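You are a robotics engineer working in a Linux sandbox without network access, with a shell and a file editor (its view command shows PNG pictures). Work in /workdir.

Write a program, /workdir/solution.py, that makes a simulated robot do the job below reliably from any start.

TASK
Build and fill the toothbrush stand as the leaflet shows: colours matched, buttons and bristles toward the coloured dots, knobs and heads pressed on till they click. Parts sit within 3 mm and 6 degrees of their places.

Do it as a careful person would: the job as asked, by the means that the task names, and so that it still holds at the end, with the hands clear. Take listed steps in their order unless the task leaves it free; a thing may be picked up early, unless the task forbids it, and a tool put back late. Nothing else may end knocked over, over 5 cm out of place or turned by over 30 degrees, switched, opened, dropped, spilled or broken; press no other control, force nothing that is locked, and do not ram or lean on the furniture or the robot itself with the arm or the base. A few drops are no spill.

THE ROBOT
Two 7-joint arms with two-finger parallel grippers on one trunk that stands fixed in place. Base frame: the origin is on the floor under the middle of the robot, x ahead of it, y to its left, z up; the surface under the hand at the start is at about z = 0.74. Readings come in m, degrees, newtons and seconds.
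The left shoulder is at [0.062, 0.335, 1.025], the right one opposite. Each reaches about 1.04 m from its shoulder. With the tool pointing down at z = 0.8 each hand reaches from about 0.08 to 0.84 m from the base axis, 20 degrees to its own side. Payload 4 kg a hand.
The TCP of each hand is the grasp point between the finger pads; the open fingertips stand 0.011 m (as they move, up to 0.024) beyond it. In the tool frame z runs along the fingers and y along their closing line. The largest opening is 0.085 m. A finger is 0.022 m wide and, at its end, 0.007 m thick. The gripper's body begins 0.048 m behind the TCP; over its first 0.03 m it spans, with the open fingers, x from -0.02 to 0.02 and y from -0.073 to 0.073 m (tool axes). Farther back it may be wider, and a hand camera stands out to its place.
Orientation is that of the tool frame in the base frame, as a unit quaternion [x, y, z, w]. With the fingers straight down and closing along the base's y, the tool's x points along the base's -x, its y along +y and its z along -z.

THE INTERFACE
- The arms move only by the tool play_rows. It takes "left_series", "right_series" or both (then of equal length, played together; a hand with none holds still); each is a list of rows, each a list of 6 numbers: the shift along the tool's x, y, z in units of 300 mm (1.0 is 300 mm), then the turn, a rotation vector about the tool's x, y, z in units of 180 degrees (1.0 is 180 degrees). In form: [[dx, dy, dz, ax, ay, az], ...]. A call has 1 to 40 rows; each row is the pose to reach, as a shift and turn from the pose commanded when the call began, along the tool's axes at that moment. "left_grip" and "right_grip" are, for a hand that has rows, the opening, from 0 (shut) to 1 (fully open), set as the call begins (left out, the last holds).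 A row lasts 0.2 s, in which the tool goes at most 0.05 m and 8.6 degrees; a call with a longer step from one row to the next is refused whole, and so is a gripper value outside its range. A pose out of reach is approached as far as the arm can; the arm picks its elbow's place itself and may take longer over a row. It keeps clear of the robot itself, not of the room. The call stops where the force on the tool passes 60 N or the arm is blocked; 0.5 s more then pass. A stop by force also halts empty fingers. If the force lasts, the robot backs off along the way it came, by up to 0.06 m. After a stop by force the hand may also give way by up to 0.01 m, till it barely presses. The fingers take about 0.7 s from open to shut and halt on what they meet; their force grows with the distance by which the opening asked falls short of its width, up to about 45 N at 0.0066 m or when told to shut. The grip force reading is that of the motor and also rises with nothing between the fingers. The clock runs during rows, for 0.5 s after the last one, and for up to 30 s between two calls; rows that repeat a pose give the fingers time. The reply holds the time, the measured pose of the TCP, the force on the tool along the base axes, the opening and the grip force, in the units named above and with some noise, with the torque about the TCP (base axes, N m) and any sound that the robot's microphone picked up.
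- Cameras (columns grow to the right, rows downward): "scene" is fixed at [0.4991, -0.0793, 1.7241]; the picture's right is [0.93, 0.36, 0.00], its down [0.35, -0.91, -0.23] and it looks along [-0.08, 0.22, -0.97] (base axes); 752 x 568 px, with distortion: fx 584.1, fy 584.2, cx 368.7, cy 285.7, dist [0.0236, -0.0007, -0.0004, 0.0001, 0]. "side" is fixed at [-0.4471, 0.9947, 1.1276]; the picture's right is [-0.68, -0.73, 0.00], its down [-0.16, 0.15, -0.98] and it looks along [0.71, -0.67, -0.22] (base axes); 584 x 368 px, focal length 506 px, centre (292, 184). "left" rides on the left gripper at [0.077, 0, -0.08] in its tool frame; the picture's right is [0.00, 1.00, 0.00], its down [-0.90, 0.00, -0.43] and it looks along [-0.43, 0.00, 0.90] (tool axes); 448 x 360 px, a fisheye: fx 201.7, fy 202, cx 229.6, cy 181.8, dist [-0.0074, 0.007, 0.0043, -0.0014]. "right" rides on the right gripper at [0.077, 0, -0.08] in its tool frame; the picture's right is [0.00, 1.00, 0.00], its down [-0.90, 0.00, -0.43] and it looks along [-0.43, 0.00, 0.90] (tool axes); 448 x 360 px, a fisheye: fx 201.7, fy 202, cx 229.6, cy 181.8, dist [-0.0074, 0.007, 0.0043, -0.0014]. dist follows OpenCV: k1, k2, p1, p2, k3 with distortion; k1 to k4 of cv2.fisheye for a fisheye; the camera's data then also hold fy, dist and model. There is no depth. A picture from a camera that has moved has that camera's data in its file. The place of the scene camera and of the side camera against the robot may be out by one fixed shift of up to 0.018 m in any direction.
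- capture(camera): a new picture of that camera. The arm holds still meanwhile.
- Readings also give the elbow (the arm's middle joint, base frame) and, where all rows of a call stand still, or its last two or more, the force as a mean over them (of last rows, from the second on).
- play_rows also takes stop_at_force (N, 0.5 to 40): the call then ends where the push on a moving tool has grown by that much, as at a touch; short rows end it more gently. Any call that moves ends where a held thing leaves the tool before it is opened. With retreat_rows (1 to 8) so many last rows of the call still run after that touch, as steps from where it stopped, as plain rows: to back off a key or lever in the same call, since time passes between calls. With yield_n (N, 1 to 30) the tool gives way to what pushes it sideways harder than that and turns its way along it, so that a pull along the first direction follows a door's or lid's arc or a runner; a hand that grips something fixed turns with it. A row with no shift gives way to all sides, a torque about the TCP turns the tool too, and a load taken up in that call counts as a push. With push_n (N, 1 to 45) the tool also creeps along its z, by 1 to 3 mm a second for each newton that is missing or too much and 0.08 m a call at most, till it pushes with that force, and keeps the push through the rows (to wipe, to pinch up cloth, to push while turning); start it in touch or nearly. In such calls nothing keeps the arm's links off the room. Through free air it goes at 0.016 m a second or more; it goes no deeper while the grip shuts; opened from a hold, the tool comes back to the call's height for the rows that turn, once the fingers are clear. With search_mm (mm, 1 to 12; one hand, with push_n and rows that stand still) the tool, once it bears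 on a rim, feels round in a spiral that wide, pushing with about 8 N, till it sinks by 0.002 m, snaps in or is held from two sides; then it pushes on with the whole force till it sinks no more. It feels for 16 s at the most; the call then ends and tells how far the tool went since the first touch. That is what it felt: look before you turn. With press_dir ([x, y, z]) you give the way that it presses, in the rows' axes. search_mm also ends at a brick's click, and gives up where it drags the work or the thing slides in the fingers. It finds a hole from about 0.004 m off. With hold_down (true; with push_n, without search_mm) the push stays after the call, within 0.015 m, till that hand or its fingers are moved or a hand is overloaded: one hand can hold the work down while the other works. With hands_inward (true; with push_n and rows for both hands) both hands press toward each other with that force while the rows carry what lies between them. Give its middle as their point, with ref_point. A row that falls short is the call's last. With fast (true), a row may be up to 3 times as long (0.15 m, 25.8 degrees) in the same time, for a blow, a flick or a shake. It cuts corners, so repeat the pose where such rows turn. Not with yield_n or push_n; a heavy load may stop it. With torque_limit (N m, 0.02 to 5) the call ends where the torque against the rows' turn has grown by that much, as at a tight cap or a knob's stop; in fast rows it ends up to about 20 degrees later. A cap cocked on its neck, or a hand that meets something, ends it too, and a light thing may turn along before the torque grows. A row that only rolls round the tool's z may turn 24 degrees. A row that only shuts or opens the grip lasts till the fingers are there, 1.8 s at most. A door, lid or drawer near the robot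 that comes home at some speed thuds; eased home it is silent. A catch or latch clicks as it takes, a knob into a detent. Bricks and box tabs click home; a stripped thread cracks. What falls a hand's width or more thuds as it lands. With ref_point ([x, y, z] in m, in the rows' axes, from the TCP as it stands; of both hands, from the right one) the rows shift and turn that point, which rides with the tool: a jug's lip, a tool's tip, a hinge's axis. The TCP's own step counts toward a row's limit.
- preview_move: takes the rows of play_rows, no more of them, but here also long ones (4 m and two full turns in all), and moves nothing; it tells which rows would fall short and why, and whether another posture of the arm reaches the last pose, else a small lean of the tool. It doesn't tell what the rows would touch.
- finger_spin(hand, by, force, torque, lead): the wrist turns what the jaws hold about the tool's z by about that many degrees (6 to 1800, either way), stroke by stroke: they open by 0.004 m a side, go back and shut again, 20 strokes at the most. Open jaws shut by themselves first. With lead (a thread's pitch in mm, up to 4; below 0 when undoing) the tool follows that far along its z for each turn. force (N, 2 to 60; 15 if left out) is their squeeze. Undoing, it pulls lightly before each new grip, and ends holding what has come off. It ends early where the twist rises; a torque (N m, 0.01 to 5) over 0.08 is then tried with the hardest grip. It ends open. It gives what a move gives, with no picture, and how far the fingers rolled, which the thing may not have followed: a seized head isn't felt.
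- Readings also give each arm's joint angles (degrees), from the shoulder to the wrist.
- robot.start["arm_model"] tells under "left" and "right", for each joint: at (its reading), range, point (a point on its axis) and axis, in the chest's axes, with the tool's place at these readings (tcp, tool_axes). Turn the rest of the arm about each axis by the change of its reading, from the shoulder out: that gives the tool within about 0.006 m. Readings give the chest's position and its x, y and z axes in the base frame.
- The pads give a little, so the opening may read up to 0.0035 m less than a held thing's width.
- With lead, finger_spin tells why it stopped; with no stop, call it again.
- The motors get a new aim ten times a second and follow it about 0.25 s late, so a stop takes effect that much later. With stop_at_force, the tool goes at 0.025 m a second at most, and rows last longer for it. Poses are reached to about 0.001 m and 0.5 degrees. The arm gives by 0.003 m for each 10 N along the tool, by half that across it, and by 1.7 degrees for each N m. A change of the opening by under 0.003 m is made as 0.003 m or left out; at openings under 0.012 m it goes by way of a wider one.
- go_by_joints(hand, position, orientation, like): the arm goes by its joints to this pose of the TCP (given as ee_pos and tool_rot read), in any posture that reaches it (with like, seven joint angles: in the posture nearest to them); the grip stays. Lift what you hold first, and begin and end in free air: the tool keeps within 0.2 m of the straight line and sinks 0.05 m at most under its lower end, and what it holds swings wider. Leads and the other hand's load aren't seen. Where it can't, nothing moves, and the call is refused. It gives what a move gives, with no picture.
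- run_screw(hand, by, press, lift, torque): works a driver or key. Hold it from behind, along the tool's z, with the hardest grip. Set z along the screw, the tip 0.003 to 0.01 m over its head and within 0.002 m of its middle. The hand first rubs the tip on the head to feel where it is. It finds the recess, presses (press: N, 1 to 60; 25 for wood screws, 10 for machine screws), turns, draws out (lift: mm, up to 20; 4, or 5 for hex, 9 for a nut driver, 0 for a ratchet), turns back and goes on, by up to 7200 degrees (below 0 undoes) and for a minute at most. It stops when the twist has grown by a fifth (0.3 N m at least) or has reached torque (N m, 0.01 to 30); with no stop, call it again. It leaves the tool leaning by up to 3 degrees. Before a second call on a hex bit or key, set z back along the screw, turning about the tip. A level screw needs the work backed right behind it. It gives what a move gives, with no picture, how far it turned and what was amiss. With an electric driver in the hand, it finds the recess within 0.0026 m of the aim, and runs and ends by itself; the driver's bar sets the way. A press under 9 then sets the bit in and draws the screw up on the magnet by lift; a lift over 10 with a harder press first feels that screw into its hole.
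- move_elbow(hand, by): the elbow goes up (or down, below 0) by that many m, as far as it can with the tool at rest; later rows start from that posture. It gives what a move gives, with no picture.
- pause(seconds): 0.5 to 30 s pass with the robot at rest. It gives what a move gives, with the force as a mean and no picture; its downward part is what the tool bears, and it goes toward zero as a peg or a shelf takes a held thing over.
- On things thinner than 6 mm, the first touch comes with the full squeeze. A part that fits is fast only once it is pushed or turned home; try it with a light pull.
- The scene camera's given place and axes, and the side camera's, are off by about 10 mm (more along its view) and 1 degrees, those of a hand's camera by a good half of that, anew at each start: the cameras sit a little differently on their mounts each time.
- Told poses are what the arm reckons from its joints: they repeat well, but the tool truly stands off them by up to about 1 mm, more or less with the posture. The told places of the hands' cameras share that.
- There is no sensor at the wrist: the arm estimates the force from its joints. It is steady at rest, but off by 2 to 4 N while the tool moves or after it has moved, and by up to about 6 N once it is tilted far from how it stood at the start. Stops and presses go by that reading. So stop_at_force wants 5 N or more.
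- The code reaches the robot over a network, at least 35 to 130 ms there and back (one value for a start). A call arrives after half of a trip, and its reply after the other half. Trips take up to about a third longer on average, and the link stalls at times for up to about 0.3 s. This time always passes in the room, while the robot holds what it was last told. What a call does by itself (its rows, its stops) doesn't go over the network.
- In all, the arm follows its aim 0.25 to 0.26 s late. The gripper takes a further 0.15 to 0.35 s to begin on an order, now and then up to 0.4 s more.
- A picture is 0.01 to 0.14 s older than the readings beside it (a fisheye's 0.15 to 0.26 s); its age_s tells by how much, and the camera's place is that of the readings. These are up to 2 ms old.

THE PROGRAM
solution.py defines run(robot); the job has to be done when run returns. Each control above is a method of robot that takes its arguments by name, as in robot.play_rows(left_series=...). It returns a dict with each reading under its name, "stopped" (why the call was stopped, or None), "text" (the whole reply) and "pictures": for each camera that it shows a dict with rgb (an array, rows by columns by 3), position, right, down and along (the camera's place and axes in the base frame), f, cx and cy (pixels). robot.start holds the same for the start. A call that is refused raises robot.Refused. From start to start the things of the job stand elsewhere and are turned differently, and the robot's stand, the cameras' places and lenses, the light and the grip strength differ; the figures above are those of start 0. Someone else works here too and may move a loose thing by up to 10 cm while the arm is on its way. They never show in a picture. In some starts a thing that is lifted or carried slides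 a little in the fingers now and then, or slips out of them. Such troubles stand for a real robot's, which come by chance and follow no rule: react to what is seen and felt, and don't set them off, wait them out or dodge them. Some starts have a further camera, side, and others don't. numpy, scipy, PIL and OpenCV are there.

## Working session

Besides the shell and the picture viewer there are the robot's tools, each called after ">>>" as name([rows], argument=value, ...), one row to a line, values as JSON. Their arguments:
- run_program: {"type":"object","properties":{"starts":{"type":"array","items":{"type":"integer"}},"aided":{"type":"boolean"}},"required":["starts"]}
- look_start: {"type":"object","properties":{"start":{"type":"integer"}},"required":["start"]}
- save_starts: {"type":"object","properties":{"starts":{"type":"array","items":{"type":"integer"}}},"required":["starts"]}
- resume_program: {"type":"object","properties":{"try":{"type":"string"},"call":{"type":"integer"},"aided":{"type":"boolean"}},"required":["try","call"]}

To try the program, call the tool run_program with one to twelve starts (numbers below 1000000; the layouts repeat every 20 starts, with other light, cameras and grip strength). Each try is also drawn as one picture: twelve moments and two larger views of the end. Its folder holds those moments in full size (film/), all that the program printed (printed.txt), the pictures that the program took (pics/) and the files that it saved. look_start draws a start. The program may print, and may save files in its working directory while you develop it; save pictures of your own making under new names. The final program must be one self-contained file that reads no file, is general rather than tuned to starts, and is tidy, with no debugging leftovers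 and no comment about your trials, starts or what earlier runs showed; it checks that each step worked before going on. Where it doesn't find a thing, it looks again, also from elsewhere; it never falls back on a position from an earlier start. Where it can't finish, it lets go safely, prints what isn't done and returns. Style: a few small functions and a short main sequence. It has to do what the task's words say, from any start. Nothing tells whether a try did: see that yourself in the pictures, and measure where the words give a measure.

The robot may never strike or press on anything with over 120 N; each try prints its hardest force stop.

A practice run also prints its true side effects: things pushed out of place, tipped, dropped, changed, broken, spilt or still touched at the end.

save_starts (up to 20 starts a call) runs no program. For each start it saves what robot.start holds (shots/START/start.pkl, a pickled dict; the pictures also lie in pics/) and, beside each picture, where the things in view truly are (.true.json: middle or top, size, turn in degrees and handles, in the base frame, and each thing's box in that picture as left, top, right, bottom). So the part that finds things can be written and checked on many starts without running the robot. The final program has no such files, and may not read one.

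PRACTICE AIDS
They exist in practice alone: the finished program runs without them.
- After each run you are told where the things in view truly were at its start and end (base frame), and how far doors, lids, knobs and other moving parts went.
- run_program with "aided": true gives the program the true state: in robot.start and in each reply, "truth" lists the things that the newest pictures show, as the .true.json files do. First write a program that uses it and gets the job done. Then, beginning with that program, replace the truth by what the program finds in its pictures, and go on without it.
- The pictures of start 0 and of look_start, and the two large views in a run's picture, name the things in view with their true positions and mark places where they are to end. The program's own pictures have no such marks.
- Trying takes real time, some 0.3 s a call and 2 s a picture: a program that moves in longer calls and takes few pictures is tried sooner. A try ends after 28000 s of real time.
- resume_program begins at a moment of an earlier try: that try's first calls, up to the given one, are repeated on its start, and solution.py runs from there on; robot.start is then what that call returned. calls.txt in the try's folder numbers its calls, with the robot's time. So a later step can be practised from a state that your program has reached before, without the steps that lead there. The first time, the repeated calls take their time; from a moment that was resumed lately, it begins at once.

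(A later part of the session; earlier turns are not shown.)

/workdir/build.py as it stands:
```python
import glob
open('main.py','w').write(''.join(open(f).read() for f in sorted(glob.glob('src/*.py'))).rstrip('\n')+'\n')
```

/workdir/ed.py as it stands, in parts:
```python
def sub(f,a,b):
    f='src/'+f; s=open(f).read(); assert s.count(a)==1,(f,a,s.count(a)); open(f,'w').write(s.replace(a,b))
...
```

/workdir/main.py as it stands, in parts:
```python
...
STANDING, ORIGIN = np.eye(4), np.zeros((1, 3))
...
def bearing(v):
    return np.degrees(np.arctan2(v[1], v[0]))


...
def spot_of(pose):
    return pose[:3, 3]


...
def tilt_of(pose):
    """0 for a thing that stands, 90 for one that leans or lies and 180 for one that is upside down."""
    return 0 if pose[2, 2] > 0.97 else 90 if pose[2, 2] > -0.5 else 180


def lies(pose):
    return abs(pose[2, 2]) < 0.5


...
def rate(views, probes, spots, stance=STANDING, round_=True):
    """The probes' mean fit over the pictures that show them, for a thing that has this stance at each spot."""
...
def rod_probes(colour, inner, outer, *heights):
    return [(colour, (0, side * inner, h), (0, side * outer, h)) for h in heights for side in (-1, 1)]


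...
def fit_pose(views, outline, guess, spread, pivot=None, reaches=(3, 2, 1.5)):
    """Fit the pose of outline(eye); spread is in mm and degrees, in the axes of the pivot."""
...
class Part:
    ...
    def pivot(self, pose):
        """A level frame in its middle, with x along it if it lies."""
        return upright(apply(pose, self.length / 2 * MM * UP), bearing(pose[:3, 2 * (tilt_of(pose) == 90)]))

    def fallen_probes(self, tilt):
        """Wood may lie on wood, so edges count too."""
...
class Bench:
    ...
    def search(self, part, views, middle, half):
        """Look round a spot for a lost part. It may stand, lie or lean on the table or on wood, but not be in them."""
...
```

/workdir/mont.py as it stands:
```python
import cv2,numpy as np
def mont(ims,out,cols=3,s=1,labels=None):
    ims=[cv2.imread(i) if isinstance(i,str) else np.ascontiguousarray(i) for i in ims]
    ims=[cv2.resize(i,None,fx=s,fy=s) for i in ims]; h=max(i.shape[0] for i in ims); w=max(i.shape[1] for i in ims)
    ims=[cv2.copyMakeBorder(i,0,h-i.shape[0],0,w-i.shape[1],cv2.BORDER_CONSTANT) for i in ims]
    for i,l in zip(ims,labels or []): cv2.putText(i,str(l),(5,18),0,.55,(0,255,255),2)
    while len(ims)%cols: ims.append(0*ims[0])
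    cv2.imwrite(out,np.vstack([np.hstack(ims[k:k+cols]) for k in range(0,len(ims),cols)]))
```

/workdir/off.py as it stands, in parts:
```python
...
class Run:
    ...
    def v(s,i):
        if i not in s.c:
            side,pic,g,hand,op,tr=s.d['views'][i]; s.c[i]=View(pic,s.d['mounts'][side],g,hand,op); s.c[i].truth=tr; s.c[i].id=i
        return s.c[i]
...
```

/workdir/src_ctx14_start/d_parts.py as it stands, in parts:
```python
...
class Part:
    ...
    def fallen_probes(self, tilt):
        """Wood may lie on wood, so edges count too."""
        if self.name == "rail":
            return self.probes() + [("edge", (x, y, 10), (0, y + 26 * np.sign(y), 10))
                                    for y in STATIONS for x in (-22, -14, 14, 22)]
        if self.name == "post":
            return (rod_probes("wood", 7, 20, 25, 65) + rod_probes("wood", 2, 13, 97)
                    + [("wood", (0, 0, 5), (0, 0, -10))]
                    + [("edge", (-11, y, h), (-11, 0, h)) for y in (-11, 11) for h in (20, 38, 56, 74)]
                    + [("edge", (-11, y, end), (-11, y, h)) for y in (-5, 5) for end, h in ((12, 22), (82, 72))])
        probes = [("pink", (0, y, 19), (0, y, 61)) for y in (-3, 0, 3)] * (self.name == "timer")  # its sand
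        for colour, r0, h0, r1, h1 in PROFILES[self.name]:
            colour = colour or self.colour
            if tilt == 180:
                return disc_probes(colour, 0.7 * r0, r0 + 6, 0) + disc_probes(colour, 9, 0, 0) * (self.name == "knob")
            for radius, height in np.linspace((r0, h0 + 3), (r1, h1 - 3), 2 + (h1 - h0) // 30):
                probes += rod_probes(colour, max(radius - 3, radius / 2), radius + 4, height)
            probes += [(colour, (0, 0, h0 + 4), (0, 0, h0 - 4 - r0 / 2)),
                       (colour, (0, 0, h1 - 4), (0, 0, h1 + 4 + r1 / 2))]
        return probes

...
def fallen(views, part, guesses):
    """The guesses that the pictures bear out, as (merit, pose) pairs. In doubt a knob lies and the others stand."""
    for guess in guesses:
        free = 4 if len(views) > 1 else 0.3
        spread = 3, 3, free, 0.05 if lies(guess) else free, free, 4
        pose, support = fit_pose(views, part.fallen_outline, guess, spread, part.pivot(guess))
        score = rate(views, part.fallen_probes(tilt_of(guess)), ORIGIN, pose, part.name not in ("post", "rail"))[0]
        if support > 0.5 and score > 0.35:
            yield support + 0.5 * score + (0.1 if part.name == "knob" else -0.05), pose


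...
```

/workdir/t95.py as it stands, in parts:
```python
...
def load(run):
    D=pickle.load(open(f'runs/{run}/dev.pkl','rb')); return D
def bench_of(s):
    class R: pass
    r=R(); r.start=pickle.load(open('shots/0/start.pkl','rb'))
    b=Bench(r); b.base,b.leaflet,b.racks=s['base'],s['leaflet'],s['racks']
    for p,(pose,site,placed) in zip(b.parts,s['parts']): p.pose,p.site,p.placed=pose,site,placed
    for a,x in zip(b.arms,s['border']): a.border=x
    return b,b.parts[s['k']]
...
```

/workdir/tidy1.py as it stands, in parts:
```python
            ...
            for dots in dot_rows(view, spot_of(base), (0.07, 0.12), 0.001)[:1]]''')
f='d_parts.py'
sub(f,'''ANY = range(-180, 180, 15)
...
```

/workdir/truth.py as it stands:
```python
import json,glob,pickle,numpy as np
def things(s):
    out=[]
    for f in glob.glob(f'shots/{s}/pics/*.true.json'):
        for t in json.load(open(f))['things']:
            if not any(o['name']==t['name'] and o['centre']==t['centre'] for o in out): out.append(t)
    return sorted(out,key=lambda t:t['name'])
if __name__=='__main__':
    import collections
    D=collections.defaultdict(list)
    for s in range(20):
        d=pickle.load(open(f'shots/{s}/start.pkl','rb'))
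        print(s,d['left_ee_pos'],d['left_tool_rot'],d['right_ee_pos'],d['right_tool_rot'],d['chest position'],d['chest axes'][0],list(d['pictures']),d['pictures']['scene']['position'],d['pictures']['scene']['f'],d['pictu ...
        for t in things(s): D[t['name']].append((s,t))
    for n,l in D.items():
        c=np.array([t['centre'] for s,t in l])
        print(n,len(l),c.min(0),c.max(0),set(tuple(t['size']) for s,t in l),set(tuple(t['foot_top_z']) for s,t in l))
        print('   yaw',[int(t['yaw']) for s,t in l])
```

```bash
cd /workdir && cat off.py | head -50; cat > t99.py <<'E'
from t95 import *
from off import Run
u=Run(sys.argv[1]); D=u.d
for s in [s for s in D['snap'] if s['kind']=='search' and int(sys.argv[2])<=s['n']<=int(sys.argv[3])]:
    b,p=bench_of(s); ids,middle,half=s['args']; V=[u.v(i) for i in ids]
    def fallen2(views,part,guesses):
        for guess in guesses:
            free = 4 if len(views) > 1 else 0.3
            spread = 3, 3, free, 0.05 if lies(guess) else free, free, 4
            pose, support = fit_pose(views, part.fallen_outline, guess, spread, part.pivot(guess))
            score = rate(views, part.fallen_probes(tilt_of(guess)), ORIGIN, pose, part.name not in ("post", "rail"))[0]
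            print('    guess',spot_of(part.pivot(guess))*1e3,'tilt %.0f head %.0f'%(np.degrees(np.arccos(pose[2,2])),bearing(pose[:3,2])),'->',spot_of(part.pivot(pose))*1e3,'sup %.2f score %.2f'%(support,score))
        return []
    M.fallen=fallen2
    print(s['n'],ids,middle*1e3,half); b.search(p,V,middle,half)
E
python t99.py 052_start94 600 900
```

```text
import build,importlib,pickle,time,numpy as np,cv2
from main import *
import main
from truth import things
from mont import mont
np.set_printoptions(suppress=True,precision=2,linewidth=200)
def mk(shot,mount=np.zeros(6),gains=None):
    h,r,pic,tag=shot
    return View(pic,mount,white_balance(pic) if gains is None else gains,rigid(r[h+'_ee_pos'],Rotation.from_quat(r[h+'_tool_rot'])),r[h+'_width'])
def load(run): return pickle.load(open(f'runs/{run}/shots.pkl','rb'))
def truebase(s): return np.array([t for t in things(s%20) if t['name']=='red toothbrush handle'][0]['centre'][:2])-[.5,.355]+[.418,.15]
def draw(v,P,box=None,col=(0,255,255),im=None,n=450,pad=12):
    uv=v.project(P)
    if box is None: c=(uv.max(0)+uv.min(0))/2; r=max(np.ptp(uv,axis=0))/2+pad; box=(c[0]-r,c[1]-r,r*2); 
    s=n/box[2]
    if im is None: im=cv2.warpAffine(np.clip(v.rgb[...,::-1],0,255).astype(np.uint8),np.array([[s,0,-box[0]*s],[0,s,-box[1]*s]]),(n,n),flags=cv2.INTER_CUBIC)
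    for p,o in zip(uv,v.shows(uv)): cv2.circle(im,tuple(((p-box[:2])*s*16).astype(int)),20,col if o else (255,0,255),-1,cv2.LINE_AA,4)
    return im
def drawpart(v,part,pose,**k): return draw(v,posed(part.outline(apply(inv(pose),v.eye)/MM),pose)[0],**k)
class Run:
    def __init__(s,name):
        s.d=pickle.load(open(f'runs/{name}/dev.pkl','rb')); s.ev=s.d['ev']; s.c={}
    def v(s,i):
        if i not in s.c:
            side,pic,g,hand,op,tr=s.d['views'][i]; s.c[i]=View(pic,s.d['mounts'][side],g,hand,op); s.c[i].truth=tr; s.c[i].id=i
        return s.c[i]
    def raw(s,i): return np.clip(s.v(i).rgb[...,::-1],0,255).astype(np.uint8)
    def fit(s,i,nm=''):
        return [e for e in s.ev if i in e[1] and nm in e[0]][-1]
def partof(nm):
    w=nm.split('.')[0].split(); return Part(w[-1],w[0] if len(w)>1 else None)
if __name__=='__main__':
    import sys
    r=Run(sys.argv[1]); ims=[]; lab=[]
    for a in sys.argv[2:]:
        if a.endswith('r'): ims.append(r.raw(int(a[:-1])))
        else:
            i=int(a); e=[e for e in r.ev if i in e[1] and not e[0].startswith('marks')][-1]; ims.append(drawpart(r.v(i),partof(e[0]),e[3],n=360))
        lab.append(a)
    mont(ims,'v/a.png',cols=min(4,len(ims)),s=1,labels=lab)
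614 [95, 96, 97] [427.7 223.8 958.6] 0.2
    guess [397.2 426.5 788.5] tilt 20 head -60 -> [395.7 427.2 786.9] sup 0.60 score 0.33
627 [95, 96, 97, 98, 99, 100] [427.7 223.8 958.6] 0.11
644 [101, 102, 103, 104] [527.5   0.6 758.1] (0.29, 0.62)
    guess [388.  438.  771.4] tilt 90 head 138 -> [390.5 434.5 766.6] sup 0.78 score 0.27
    guess [387.  438.9 771.4] tilt 89 head 138 -> [387.3 437.1 767.2] sup 0.63 score 0.31
    guess [387.8 435.9 781. ] tilt 85 head -46 -> [390.8 433.  771.3] sup 0.66 score 0.25
660 [105, 106, 107, 108] [527.5   0.6 758.1] (0.29, 0.62)
    guess [677.5  78.2 811.5] tilt 29 head 156 -> [679.4  76.4 805.2] sup 0.33 score 0.23
    guess [807.7 172.4 812.7] tilt 49 head -134 -> [812.1 168.7 812.1] sup 0.64 score 0.14
    guess [827.3 190.2 792.3] tilt 50 head -130 -> [828.8 187.1 794.6] sup 0.43 score 0.20
674 [109, 110, 111, 112] [527.5   0.6 758.1] (0.29, 0.62)
    guess [ 653.2 -248.5  808.9] tilt 25 head 164 -> [ 654.6 -247.9  805.8] sup 0.44 score 0.29
    guess [ 655.  -250.8  802.9] tilt 26 head 163 -> [ 656.4 -249.3  800.2] sup 0.45 score 0.30
    guess [515.  195.7 806.5] tilt 24 head -129 -> [518.2 195.1 807.8] sup 0.32 score 0.08
690 [113, 114, 115, 116] [527.5   0.6 758.1] (0.29, 0.62)
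    guess [385.5 440.6 769. ] tilt 87 head 139 -> [391.  434.3 767.9] sup 0.93 score 0.23
    guess [384.5 441.5 769. ] tilt 87 head 138 -> [390.7 434.6 768. ] sup 0.83 score 0.24
    guess [384. 442. 775.] tilt 82 head -43 -> [386.6 438.5 767.8] sup 0.62 score 0.28
    guess [384.5 441.5 775. ] tilt 81 head -43 -> [386.4 438.7 768.1] sup 0.57 score 0.28
754 [125, 126, 127, 128] [527.2   0.2 758. ] (0.29, 0.62)
    guess [659.7  76.  812.6] tilt 47 head -134 -> [658.5  75.5 812.2] sup 0.31 score 0.05
770 [129, 130, 131, 132] [527.2   0.2 758. ] (0.29, 0.62)
    guess [ 776.1 -300.3  754.5] tilt 84 head 137 -> [ 774.9 -301.7  757.1] sup 0.59 score 0.24
784 [133, 134, 135, 136] [527.2   0.2 758. ] (0.29, 0.62)
    guess [383.8 441.6 771.3] tilt 86 head 139 -> [390.9 434.5 767.5] sup 0.90 score 0.20
800 [137, 138, 139, 140] [527.2   0.2 758. ] (0.29, 0.62)
817 [141, 142, 143, 144] [527.2   0.2 758. ] (0.29, 0.62)
833 [145, 146, 147, 148] [527.2   0.2 758. ] (0.29, 0.62)
    guess [385.2 440.2 768.9] tilt 89 head 138 -> [384.8 439.3 766.8] sup 0.64 score 0.34
    guess [385.7 439.7 768.9] tilt 90 head 137 -> [385.1 439.  766.7] sup 0.68 score 0.34
    guess [ 788.5 -304.3  773.7] tilt 77 head 134 -> [ 790.7 -304.   779.5] sup 0.70 score 0.24
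    guess [384.4 439.4 768.9] tilt 91 head -46 -> [385.4 439.1 766.3] sup 0.54 score 0.33
    guess [ 783.  -298.5  771.3] tilt 110 head -44 -> [ 783.  -299.5  775.5] sup 0.59 score 0.26
    guess [386.  438.9 769.4] tilt 87 head 139 -> [390.2 434.7 765.9] sup 0.98 score 0.28
847 [149, 150, 151, 152] [527.2   0.2 758. ] (0.29, 0.62)
863 [153, 154, 155, 156] [527.2   0.2 758. ] (0.29, 0.62)
    guess [540.7 165.  772.7] tilt 41 head -154 -> [538.1 164.7 770.2] sup 0.44 score 0.19
880 [157, 158, 159, 160] [527.2   0.2 758. ] (0.29, 0.62)
    guess [827.7 192.  789.8] tilt 51 head -133 -> [829.1 189.7 793.3] sup 0.37 score 0.23
    guess [825.7 187.8 793.4] tilt 53 head -137 -> [827.6 183.8 792.4] sup 0.55 score 0.06
    guess [660.4  78.2 810.2] tilt 47 head -133 -> [659.8  77.5 810.7] sup 0.34 score 0.05
896 [161, 162, 163, 164] [527.2   0.2 758. ] (0.29, 0.62)
    guess [389.2 436.2 766.5] tilt 87 head 138 -> [390.3 434.2 766.7] sup 0.98 score 0.31
    guess [388.3 437.1 766.5] tilt 87 head 138 -> [390.3 434.3 766.7] sup 0.98 score 0.31
    guess [387.  435.3 772.5] tilt 96 head -44 -> [389.2 434.8 767.8] sup 0.78 score 0.31
    guess [385.6 433.3 786.2] tilt 83 head 140 -> [388.9 435.3 767.6] sup 0.93 score 0.33
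```

```bash
cd /workdir && nproc && python - <<'E'
from ed import *
sub('d_parts.py','rod_probes(colour, max(radius - 3, radius / 2), radius + 4, height)','rod_probes(colour, np.clip(radius - 3, radius / 2, 16), radius + 4, height)')
E
python t99.py 052_start94 600 900 | grep -v "sup 0.[0-4]"; python - <<'E'
import glob,pickle,collections
c=collections.Counter()
for f in sorted(glob.glob('/workdir/runs/*/dev.pkl')):
    if f.split('/')[3]<'028': continue
    try: D=pickle.load(open(f,'rb'))
    except Exception as e: continue
    for s in D.get('snap',[]):
        if s['kind']=='search': c[D['parts'][s['k']][0]]+=1
print(c)
E
```

```text
2
614 [95, 96, 97] [427.7 223.8 958.6] 0.2
    guess [399.9 423.  788.5] tilt 20 head -60 -> [396.8 425.8 790.6] sup 0.58 score 0.35
    guess [387.1 434.9 777.9] tilt 81 head -46 -> [391.1 433.2 768.5] sup 0.66 score 0.29
    guess [398.3 423.5 783.9] tilt 25 head -56 -> [399.7 423.8 787.3] sup 0.59 score 0.38
627 [95, 96, 97, 98, 99, 100] [427.7 223.8 958.6] 0.11
644 [101, 102, 103, 104] [527.5   0.6 758.1] (0.29, 0.62)
    guess [386.9 435.  777.4] tilt 90 head 137 -> [386.7 437.8 767.5] sup 0.65 score 0.40
    guess [386.9 436.1 775. ] tilt 88 head 138 -> [391.1 434.  767.1] sup 0.95 score 0.32
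    guess [386.5 436.8 773.8] tilt 91 head 137 -> [386.4 438.2 767.2] sup 0.66 score 0.40
    guess [387.9 434.9 777.4] tilt 88 head 138 -> [391.  434.1 766.8] sup 0.98 score 0.32
    guess [387.  437.5 776.2] tilt 98 head -42 -> [389.4 435.7 767.2] sup 0.81 score 0.34
    guess [386.9 436.1 775. ] tilt 95 head -45 -> [389.8 434.6 768.2] sup 0.78 score 0.33
    guess [387.  434.5 777.4] tilt 93 head -46 -> [389.8 434.5 768.4] sup 0.72 score 0.34
    guess [388.5 432.6 779.8] tilt 95 head -45 -> [389.8 434.5 768.4] sup 0.78 score 0.33
    guess [385.6 432.9 788.5] tilt 84 head 139 -> [389.7 434.9 767.6] sup 0.95 score 0.34
    guess [386.3 431.2 790.9] tilt 84 head 139 -> [389.6 435.  767.8] sup 0.93 score 0.34
    guess [386.3 433.  787.3] tilt 84 head 139 -> [389.7 435.  767.7] sup 0.95 score 0.34
    guess [387.4 434.9 779.1] tilt 86 head 138 -> [390.6 434.5 766.7] sup 0.97 score 0.33
    guess [391.3 432.5 776.7] tilt 77 head -49 -> [390.3 433.7 770.9] sup 0.61 score 0.38
    guess [390.6 432.6 777.9] tilt 59 head 145 -> [390.5 434.  769.8] sup 0.66 score 0.34
    guess [386.5 431.9 789.9] tilt 84 head 139 -> [389.6 435.  767.8] sup 0.94 score 0.34
660 [105, 106, 107, 108] [527.5   0.6 758.1] (0.29, 0.62)
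    guess [812.8 179.4 806.7] tilt 51 head -131 -> [816.2 171.9 807.3] sup 0.60 score 0.27
674 [109, 110, 111, 112] [527.5   0.6 758.1] (0.29, 0.62)
690 [113, 114, 115, 116] [527.5   0.6 758.1] (0.29, 0.62)
    guess [385.9 439.2 777.4] tilt 88 head 138 -> [384.4 440.1 768.4] sup 0.61 score 0.41
    guess [386.6 438.8 777.4] tilt 88 head 139 -> [389.2 435.8 767.8] sup 0.68 score 0.33
    guess [384.2 439.6 777.4] tilt 88 head 138 -> [384.6 440.  768.7] sup 0.65 score 0.41
    guess [386.6 438.4 778.6] tilt 88 head 138 -> [390.1 435.1 768. ] sup 0.72 score 0.30
    guess [385.1 439.5 778.6] tilt 92 head -45 -> [389.1 436.  768.4] sup 0.70 score 0.33
    guess [385.8 437.9 777.4] tilt 99 head -42 -> [389.5 435.1 768.9] sup 0.84 score 0.29
    guess [384.9 440.3 777.4] tilt 86 head -44 -> [387.4 437.7 768.4] sup 0.65 score 0.39
    guess [386.  439.  777.4] tilt 91 head -44 -> [389.2 435.7 768.5] sup 0.74 score 0.33
    guess [391.  430.9 781.5] tilt 85 head -48 -> [389.3 433.  772.2] sup 0.61 score 0.35
    guess [386.8 436.5 777.9] tilt 84 head -49 -> [389.1 433.6 771.5] sup 0.63 score 0.36
    guess [387.  434.5 777.9] tilt 51 head 156 -> [388.4 431.9 776.5] sup 0.50 score 0.32
    guess [387.1 437.4 780.3] tilt 86 head 138 -> [390.8 434.5 767.9] sup 0.94 score 0.29
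754 [125, 126, 127, 128] [527.2   0.2 758. ] (0.29, 0.62)
    guess [675.4  68.1 805.1] tilt 45 head -116 -> [678.3  72.6 805.7] sup 0.52 score 0.40
    guess [812.1 178.1 804.2] tilt 50 head -133 -> [818.6 174.1 807.2] sup 0.65 score 0.11
770 [129, 130, 131, 132] [527.2   0.2 758. ] (0.29, 0.62)
    guess [ 778.1 -301.9  772.5] tilt 64 head 127 -> [ 781.6 -299.2  774.2] sup 0.71 score 0.29
    guess [ 764.6 -287.2  766.5] tilt 97 head 141 -> [ 766.2 -287.2  772.2] sup 0.61 score 0.30
    guess [ 772.7 -308.   777.3] tilt 75 head 126 -> [ 776.2 -303.5  772.1] sup 0.57 score 0.32
    guess [388.2 431.3 783.3] tilt 87 head 138 -> [390.6 434.5 766.4] sup 0.98 score 0.26
    guess [ 778.1 -301.9  770.1] tilt 123 head -53 -> [ 776.6 -307.7  779.8] sup 0.54 score 0.08
    guess [ 770.7 -300.1  760.5] tilt 82 head -34 -> [ 773.  -297.5  762.4] sup 0.64 score 0.31
    guess [388.1 431.7 783.3] tilt 97 head -44 -> [389.4 435.2 767.5] sup 0.82 score 0.27
    guess [ 771.7 -302.2  759.3] tilt 82 head -34 -> [ 774.5 -299.7  760.7] sup 0.62 score 0.30
    guess [ 787.9 -299.8  795.5] tilt 25 head 18 -> [ 790.9 -295.9  796. ] sup 0.50 score 0.25
    guess [ 784.9 -310.5  771.8] tilt 53 head 122 -> [ 788.  -306.9  770. ] sup 0.72 score 0.17
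784 [133, 134, 135, 136] [527.2   0.2 758. ] (0.29, 0.62)
    guess [385.8 437.9 779.7] tilt 88 head 139 -> [389.7 435.5 767.7] sup 0.72 score 0.26
    guess [385.6 439.1 777.3] tilt 88 head 138 -> [387.5 437.6 768.4] sup 0.65 score 0.32
    guess [384.4 439.3 777.3] tilt 86 head -43 -> [387.  437.8 767.7] sup 0.59 score 0.32
    guess [392.9 431.4 775.4] tilt 79 head -49 -> [388.9 434.3 769.4] sup 0.60 score 0.30
800 [137, 138, 139, 140] [527.2   0.2 758. ] (0.29, 0.62)
817 [141, 142, 143, 144] [527.2   0.2 758. ] (0.29, 0.62)
    guess [800.8 169.3 816.2] tilt 48 head -132 -> [808.5 160.1 816.7] sup 0.69 score 0.01
    guess [815.  180.9 801.8] tilt 46 head -134 -> [818.5 179.8 803.4] sup 0.65 score 0.25
833 [145, 146, 147, 148] [527.2   0.2 758. ] (0.29, 0.62)
    guess [386.6 434.5 777.3] tilt 90 head 137 -> [385.8 438.3 766.8] sup 0.68 score 0.42
    guess [386.5 435.1 778.5] tilt 90 head 137 -> [385.6 438.5 767. ] sup 0.65 score 0.42
    guess [387.7 434.4 779.7] tilt 87 head 139 -> [390.5 434.3 766.3] sup 0.99 score 0.34
    guess [387.  434.2 779.7] tilt 89 head 138 -> [387.9 436.4 766.6] sup 0.67 score 0.41
    guess [388.1 433.1 780.9] tilt 95 head -44 -> [389.5 434.4 767.8] sup 0.79 score 0.35
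    guess [387.3 436.  778.5] tilt 94 head -45 -> [389.4 434.9 767.1] sup 0.75 score 0.36
    guess [387.7 434.4 779.7] tilt 93 head -46 -> [389.5 434.8 767.3] sup 0.70 score 0.36
    guess [387.8 435.  779.7] tilt 97 head -42 -> [389.  435.1 767.2] sup 0.83 score 0.36
    guess [386.4 430.2 790.7] tilt 54 head 145 -> [384.9 436.9 777.2] sup 0.52 score 0.37
    guess [385.9 432.6 788.3] tilt 56 head 145 -> [384.8 437.4 776.1] sup 0.56 score 0.37
    guess [386.8 430.4 788.6] tilt 45 head 154 -> [385.4 435.  777.7] sup 0.50 score 0.38
    guess [389.9 433.  780.2] tilt 59 head 144 -> [390.2 433.9 770.5] sup 0.60 score 0.37
    guess [387.5 431.3 789.8] tilt 55 head 145 -> [385.  436.9 776.7] sup 0.56 score 0.37
    guess [386.  430.6 789.8] tilt 52 head 148 -> [384.6 436.3 778.5] sup 0.50 score 0.37
847 [149, 150, 151, 152] [527.2   0.2 758. ] (0.29, 0.62)
863 [153, 154, 155, 156] [527.2   0.2 758. ] (0.29, 0.62)
880 [157, 158, 159, 160] [527.2   0.2 758. ] (0.29, 0.62)
896 [161, 162, 163, 164] [527.2   0.2 758. ] (0.29, 0.62)
    guess [388.7 434.7 780.9] tilt 88 head 138 -> [390.5 434.  767. ] sup 0.98 score 0.39
    guess [388.6 434.7 779.7] tilt 88 head 138 -> [390.5 434.  767. ] sup 0.99 score 0.39
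    guess [388.7 434.5 780.9] tilt 88 head 138 -> [390.5 434.  767. ] sup 0.98 score 0.39
    guess [388.6 434.5 779.7] tilt 88 head 138 -> [390.4 434.  767.1] sup 0.99 score 0.39
    guess [387.8 433.8 780.9] tilt 92 head -45 -> [389.8 433.7 769.3] sup 0.71 score 0.39
    guess [388.4 433.8 780.9] tilt 95 head -45 -> [389.4 434.4 768.5] sup 0.80 score 0.39
    guess [387.8 433.6 780.9] tilt 93 head -45 -> [389.7 433.8 769. ] sup 0.73 score 0.39
    guess [386.4 435.3 779.7] tilt 98 head -42 -> [388.9 435.8 767.1] sup 0.85 score 0.40
    guess [391.7 433.5 777.5] tilt 61 head 144 -> [390.4 433.6 770.1] sup 0.61 score 0.40
    guess [388.8 435.7 781.1] tilt 85 head 139 -> [389.6 434.7 767.1] sup 0.96 score 0.39
    guess [387.  432.6 788.3] tilt 85 head 139 -> [389.6 434.8 767.1] sup 0.96 score 0.40
    guess [388.1 434.2 781.4] tilt 86 head 139 -> [389.9 434.4 767.2] sup 0.97 score 0.39
    guess [387.  433.6 789.8] tilt 84 head 139 -> [389.4 434.9 767.3] sup 0.92 score 0.40
    guess [386.5 436.2 779. ] tilt 75 head -48 -> [389.1 434.6 769.8] sup 0.59 score 0.45
    guess [388.6 433.1 783.8] tilt 86 head 139 -> [389.9 434.4 767.3] sup 0.97 score 0.39
Counter({'post': 346, 'handle': 254, 'tube': 220, 'head': 145, 'beaker': 109, 'timer': 80, 'knob': 53, 'rail': 43, 'cup': 25})
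```

```bash
cd /workdir && python - <<'E'
from ed import *
sub('d_parts.py','rod_probes(colour, np.clip(radius - 3, radius / 2, 16), radius + 4, height)','rod_probes(colour, max(radius - 3, radius / 2), radius + 4, height)')
sub('d_parts.py','if support > 0.5 and score > 0.35:','if support > 0.5 and score > np.clip(1 - support, 0.18, 0.35):')
E
python build.py; cat > t100.py <<'E'
import os; os.environ['OMP_NUM_THREADS']=os.environ['OPENBLAS_NUM_THREADS']='1'
from t95 import *
from off import Run
import glob,cv2; cv2.setNumThreads(1)
def job(run):
    try: u=Run(run); D=u.d
    except Exception: return []
    out=[]
    for j,s in enumerate(x for x in D.get('snap',[]) if x['kind']=='search'):
        name=D['parts'][s['k']][0]
        if name in('post','handle','tube','head') and j%4: continue
        try: b,p=bench_of(s); ids,middle,half=s['args']
        except Exception: continue
        u.c={}; V=[u.v(i) for i in ids]; C=[]
        def fallen2(views,part,guesses):
            for guess in guesses:
                free = 4 if len(views) > 1 else 0.3
                spread = 3, 3, free, 0.05 if lies(guess) else free, free, 4
                pose, support = fit_pose(views, part.fallen_outline, guess, spread, part.pivot(guess))
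                score = rate(views, part.fallen_probes(tilt_of(guess)), ORIGIN, pose, part.name not in ("post", "rail"))[0]
                if support>.5 and score>np.clip(1-support,.18,.35):
                    C.append((pose,support,score)); yield support + 0.5 * score + (0.1 if part.name == "knob" else -0.05), pose
        M.fallen=fallen2; ALL=[]
        def lk(ch): ALL.extend(ch); return max(ALL,key=lambda c:c[0],default=(0,None))[1]
        M.likeliest=lk
        new=b.search(p,V,middle,half)
        weak=[c for c in C if c[2]<=.35]
        old=max((c for c in ALL if not any(c[1] is w[0] for w in weak)),key=lambda c:c[0],default=(0,None))
        w=[w for w in weak if w[0] is new]
        if w and (old[1] is None or norm(spot_of(p.pivot(old[1]))-spot_of(p.pivot(new)))>.004 or old[1][:3,2]@new[:3,2]<.98):
            f=lambda q:None if q is None else '%s t%.0f h%.0f'%((spot_of(p.pivot(q))*1e3).round(),np.degrees(np.arccos(np.clip(q[2,2],-1,1))),bearing(q[:3,2]))
            print(run,s['n'],p,len(ids),'old',f(old[1]),'%.2f'%old[0],'new',f(new),'sup %.2f score %.2f'%w[0][1:],flush=True)
            out.append((run,ids,str(p),new))
    return out
from multiprocessing import Pool
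R=sorted((os.path.basename(os.path.dirname(f)) for f in glob.glob('runs/*/dev.pkl')),reverse=True); R=[r for r in R if r>='028']
res=[]
for o in Pool(2).imap(job,R): res+=o; pickle.dump(res,open('t100.pkl','wb'))
print('done')
E
timeout 3000 python t100.py > t100.txt 2>&1; cat t100.txt
```

```text
Still running in the background as job /tmp/bash_jobs.1000/12c3b89f9a8b (pid 21751).
```

```bash
cd /workdir && cat t100.txt | tail -60 && cat /tmp/bash_jobs.1000/12c3b89f9a8b/stdout | tail -20; cat /tmp/bash_jobs.1000/12c3b89f9a8b/stderr | tail; cat t100.py
```

```text
052_start94 644 beaker 4 old None 0.00 new [391. 434. 767.] t90 h138 sup 0.78 score 0.27
052_start94 690 beaker 4 old None 0.00 new [391. 434. 768.] t87 h139 sup 0.93 score 0.23
052_start94 784 beaker 4 old None 0.00 new [391. 435. 767.] t86 h139 sup 0.90 score 0.20
052_start94 833 beaker 4 old None 0.00 new [390. 435. 766.] t87 h139 sup 0.98 score 0.28
052_start94 896 beaker 4 old None 0.00 new [390. 434. 767.] t87 h138 sup 0.98 score 0.31
052_start94 910 beaker 4 old None 0.00 new [391. 434. 768.] t87 h138 sup 0.96 score 0.22
038_start92 596 blue handle 4 old None 0.00 new [610. -54. 753.] t92 h161 sup 0.74 score 0.29
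030_start47 335 red handle 3 old None 0.00 new [706. 308. 753.] t90 h2 sup 0.85 score 0.35
done
052_start94 644 beaker 4 old None 0.00 new [391. 434. 767.] t90 h138 sup 0.78 score 0.27
052_start94 690 beaker 4 old None 0.00 new [391. 434. 768.] t87 h139 sup 0.93 score 0.23
052_start94 784 beaker 4 old None 0.00 new [391. 435. 767.] t86 h139 sup 0.90 score 0.20
052_start94 833 beaker 4 old None 0.00 new [390. 435. 766.] t87 h139 sup 0.98 score 0.28
052_start94 896 beaker 4 old None 0.00 new [390. 434. 767.] t87 h138 sup 0.98 score 0.31
052_start94 910 beaker 4 old None 0.00 new [391. 434. 768.] t87 h138 sup 0.96 score 0.22
038_start92 596 blue handle 4 old None 0.00 new [610. -54. 753.] t92 h161 sup 0.74 score 0.29
030_start47 335 red handle 3 old None 0.00 new [706. 308. 753.] t90 h2 sup 0.85 score 0.35
done
import os; os.environ['OMP_NUM_THREADS']=os.environ['OPENBLAS_NUM_THREADS']='1'
from t95 import *
from off import Run
import glob,cv2; cv2.setNumThreads(1)
def job(run):
    try: u=Run(run); D=u.d
    except Exception: return []
    out=[]
    for j,s in enumerate(x for x in D.get('snap',[]) if x['kind']=='search'):
        name=D['parts'][s['k']][0]
        if name in('post','handle','tube','head') and j%4: continue
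        try: b,p=bench_of(s); ids,middle,half=s['args']
        except Exception: continue
        u.c={}; V=[u.v(i) for i in ids]; C=[]
        def fallen2(views,part,guesses):
            for guess in guesses:
                free = 4 if len(views) > 1 else 0.3
                spread = 3, 3, free, 0.05 if lies(guess) else free, free, 4
                pose, support = fit_pose(views, part.fallen_outline, guess, spread, part.pivot(guess))
                score = rate(views, part.fallen_probes(tilt_of(guess)), ORIGIN, pose, part.name not in ("post", "rail"))[0]
                if support>.5 and score>np.clip(1-support,.18,.35):
                    C.append((pose,support,score)); yield support + 0.5 * score + (0.1 if part.name == "knob" else -0.05), pose
        M.fallen=fallen2; ALL=[]
        def lk(ch): ALL.extend(ch); return max(ALL,key=lambda c:c[0],default=(0,None))[1]
        M.likeliest=lk
        new=b.search(p,V,middle,half)
        weak=[c for c in C if c[2]<=.35]
        old=max((c for c in ALL if not any(c[1] is w[0] for w in weak)),key=lambda c:c[0],default=(0,None))
        w=[w for w in weak if w[0] is new]
        if w and (old[1] is None or norm(spot_of(p.pivot(old[1]))-spot_of(p.pivot(new)))>.004 or old[1][:3,2]@new[:3,2]<.98):
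            f=lambda q:None if q is None else '%s t%.0f h%.0f'%((spot_of(p.pivot(q))*1e3).round(),np.degrees(np.arccos(np.clip(q[2,2],-1,1))),bearing(q[:3,2]))
            print(run,s['n'],p,len(ids),'old',f(old[1]),'%.2f'%old[0],'new',f(new),'sup %.2f score %.2f'%w[0][1:],flush=True)
            out.append((run,ids,str(p),new))
    return out
from multiprocessing import Pool
R=sorted((os.path.basename(os.path.dirname(f)) for f in glob.glob('runs/*/dev.pkl')),reverse=True); R=[r for r in R if r>='028']
res=[]
for o in Pool(2).imap(job,R): res+=o; pickle.dump(res,open('t100.pkl','wb'))
print('done')
```

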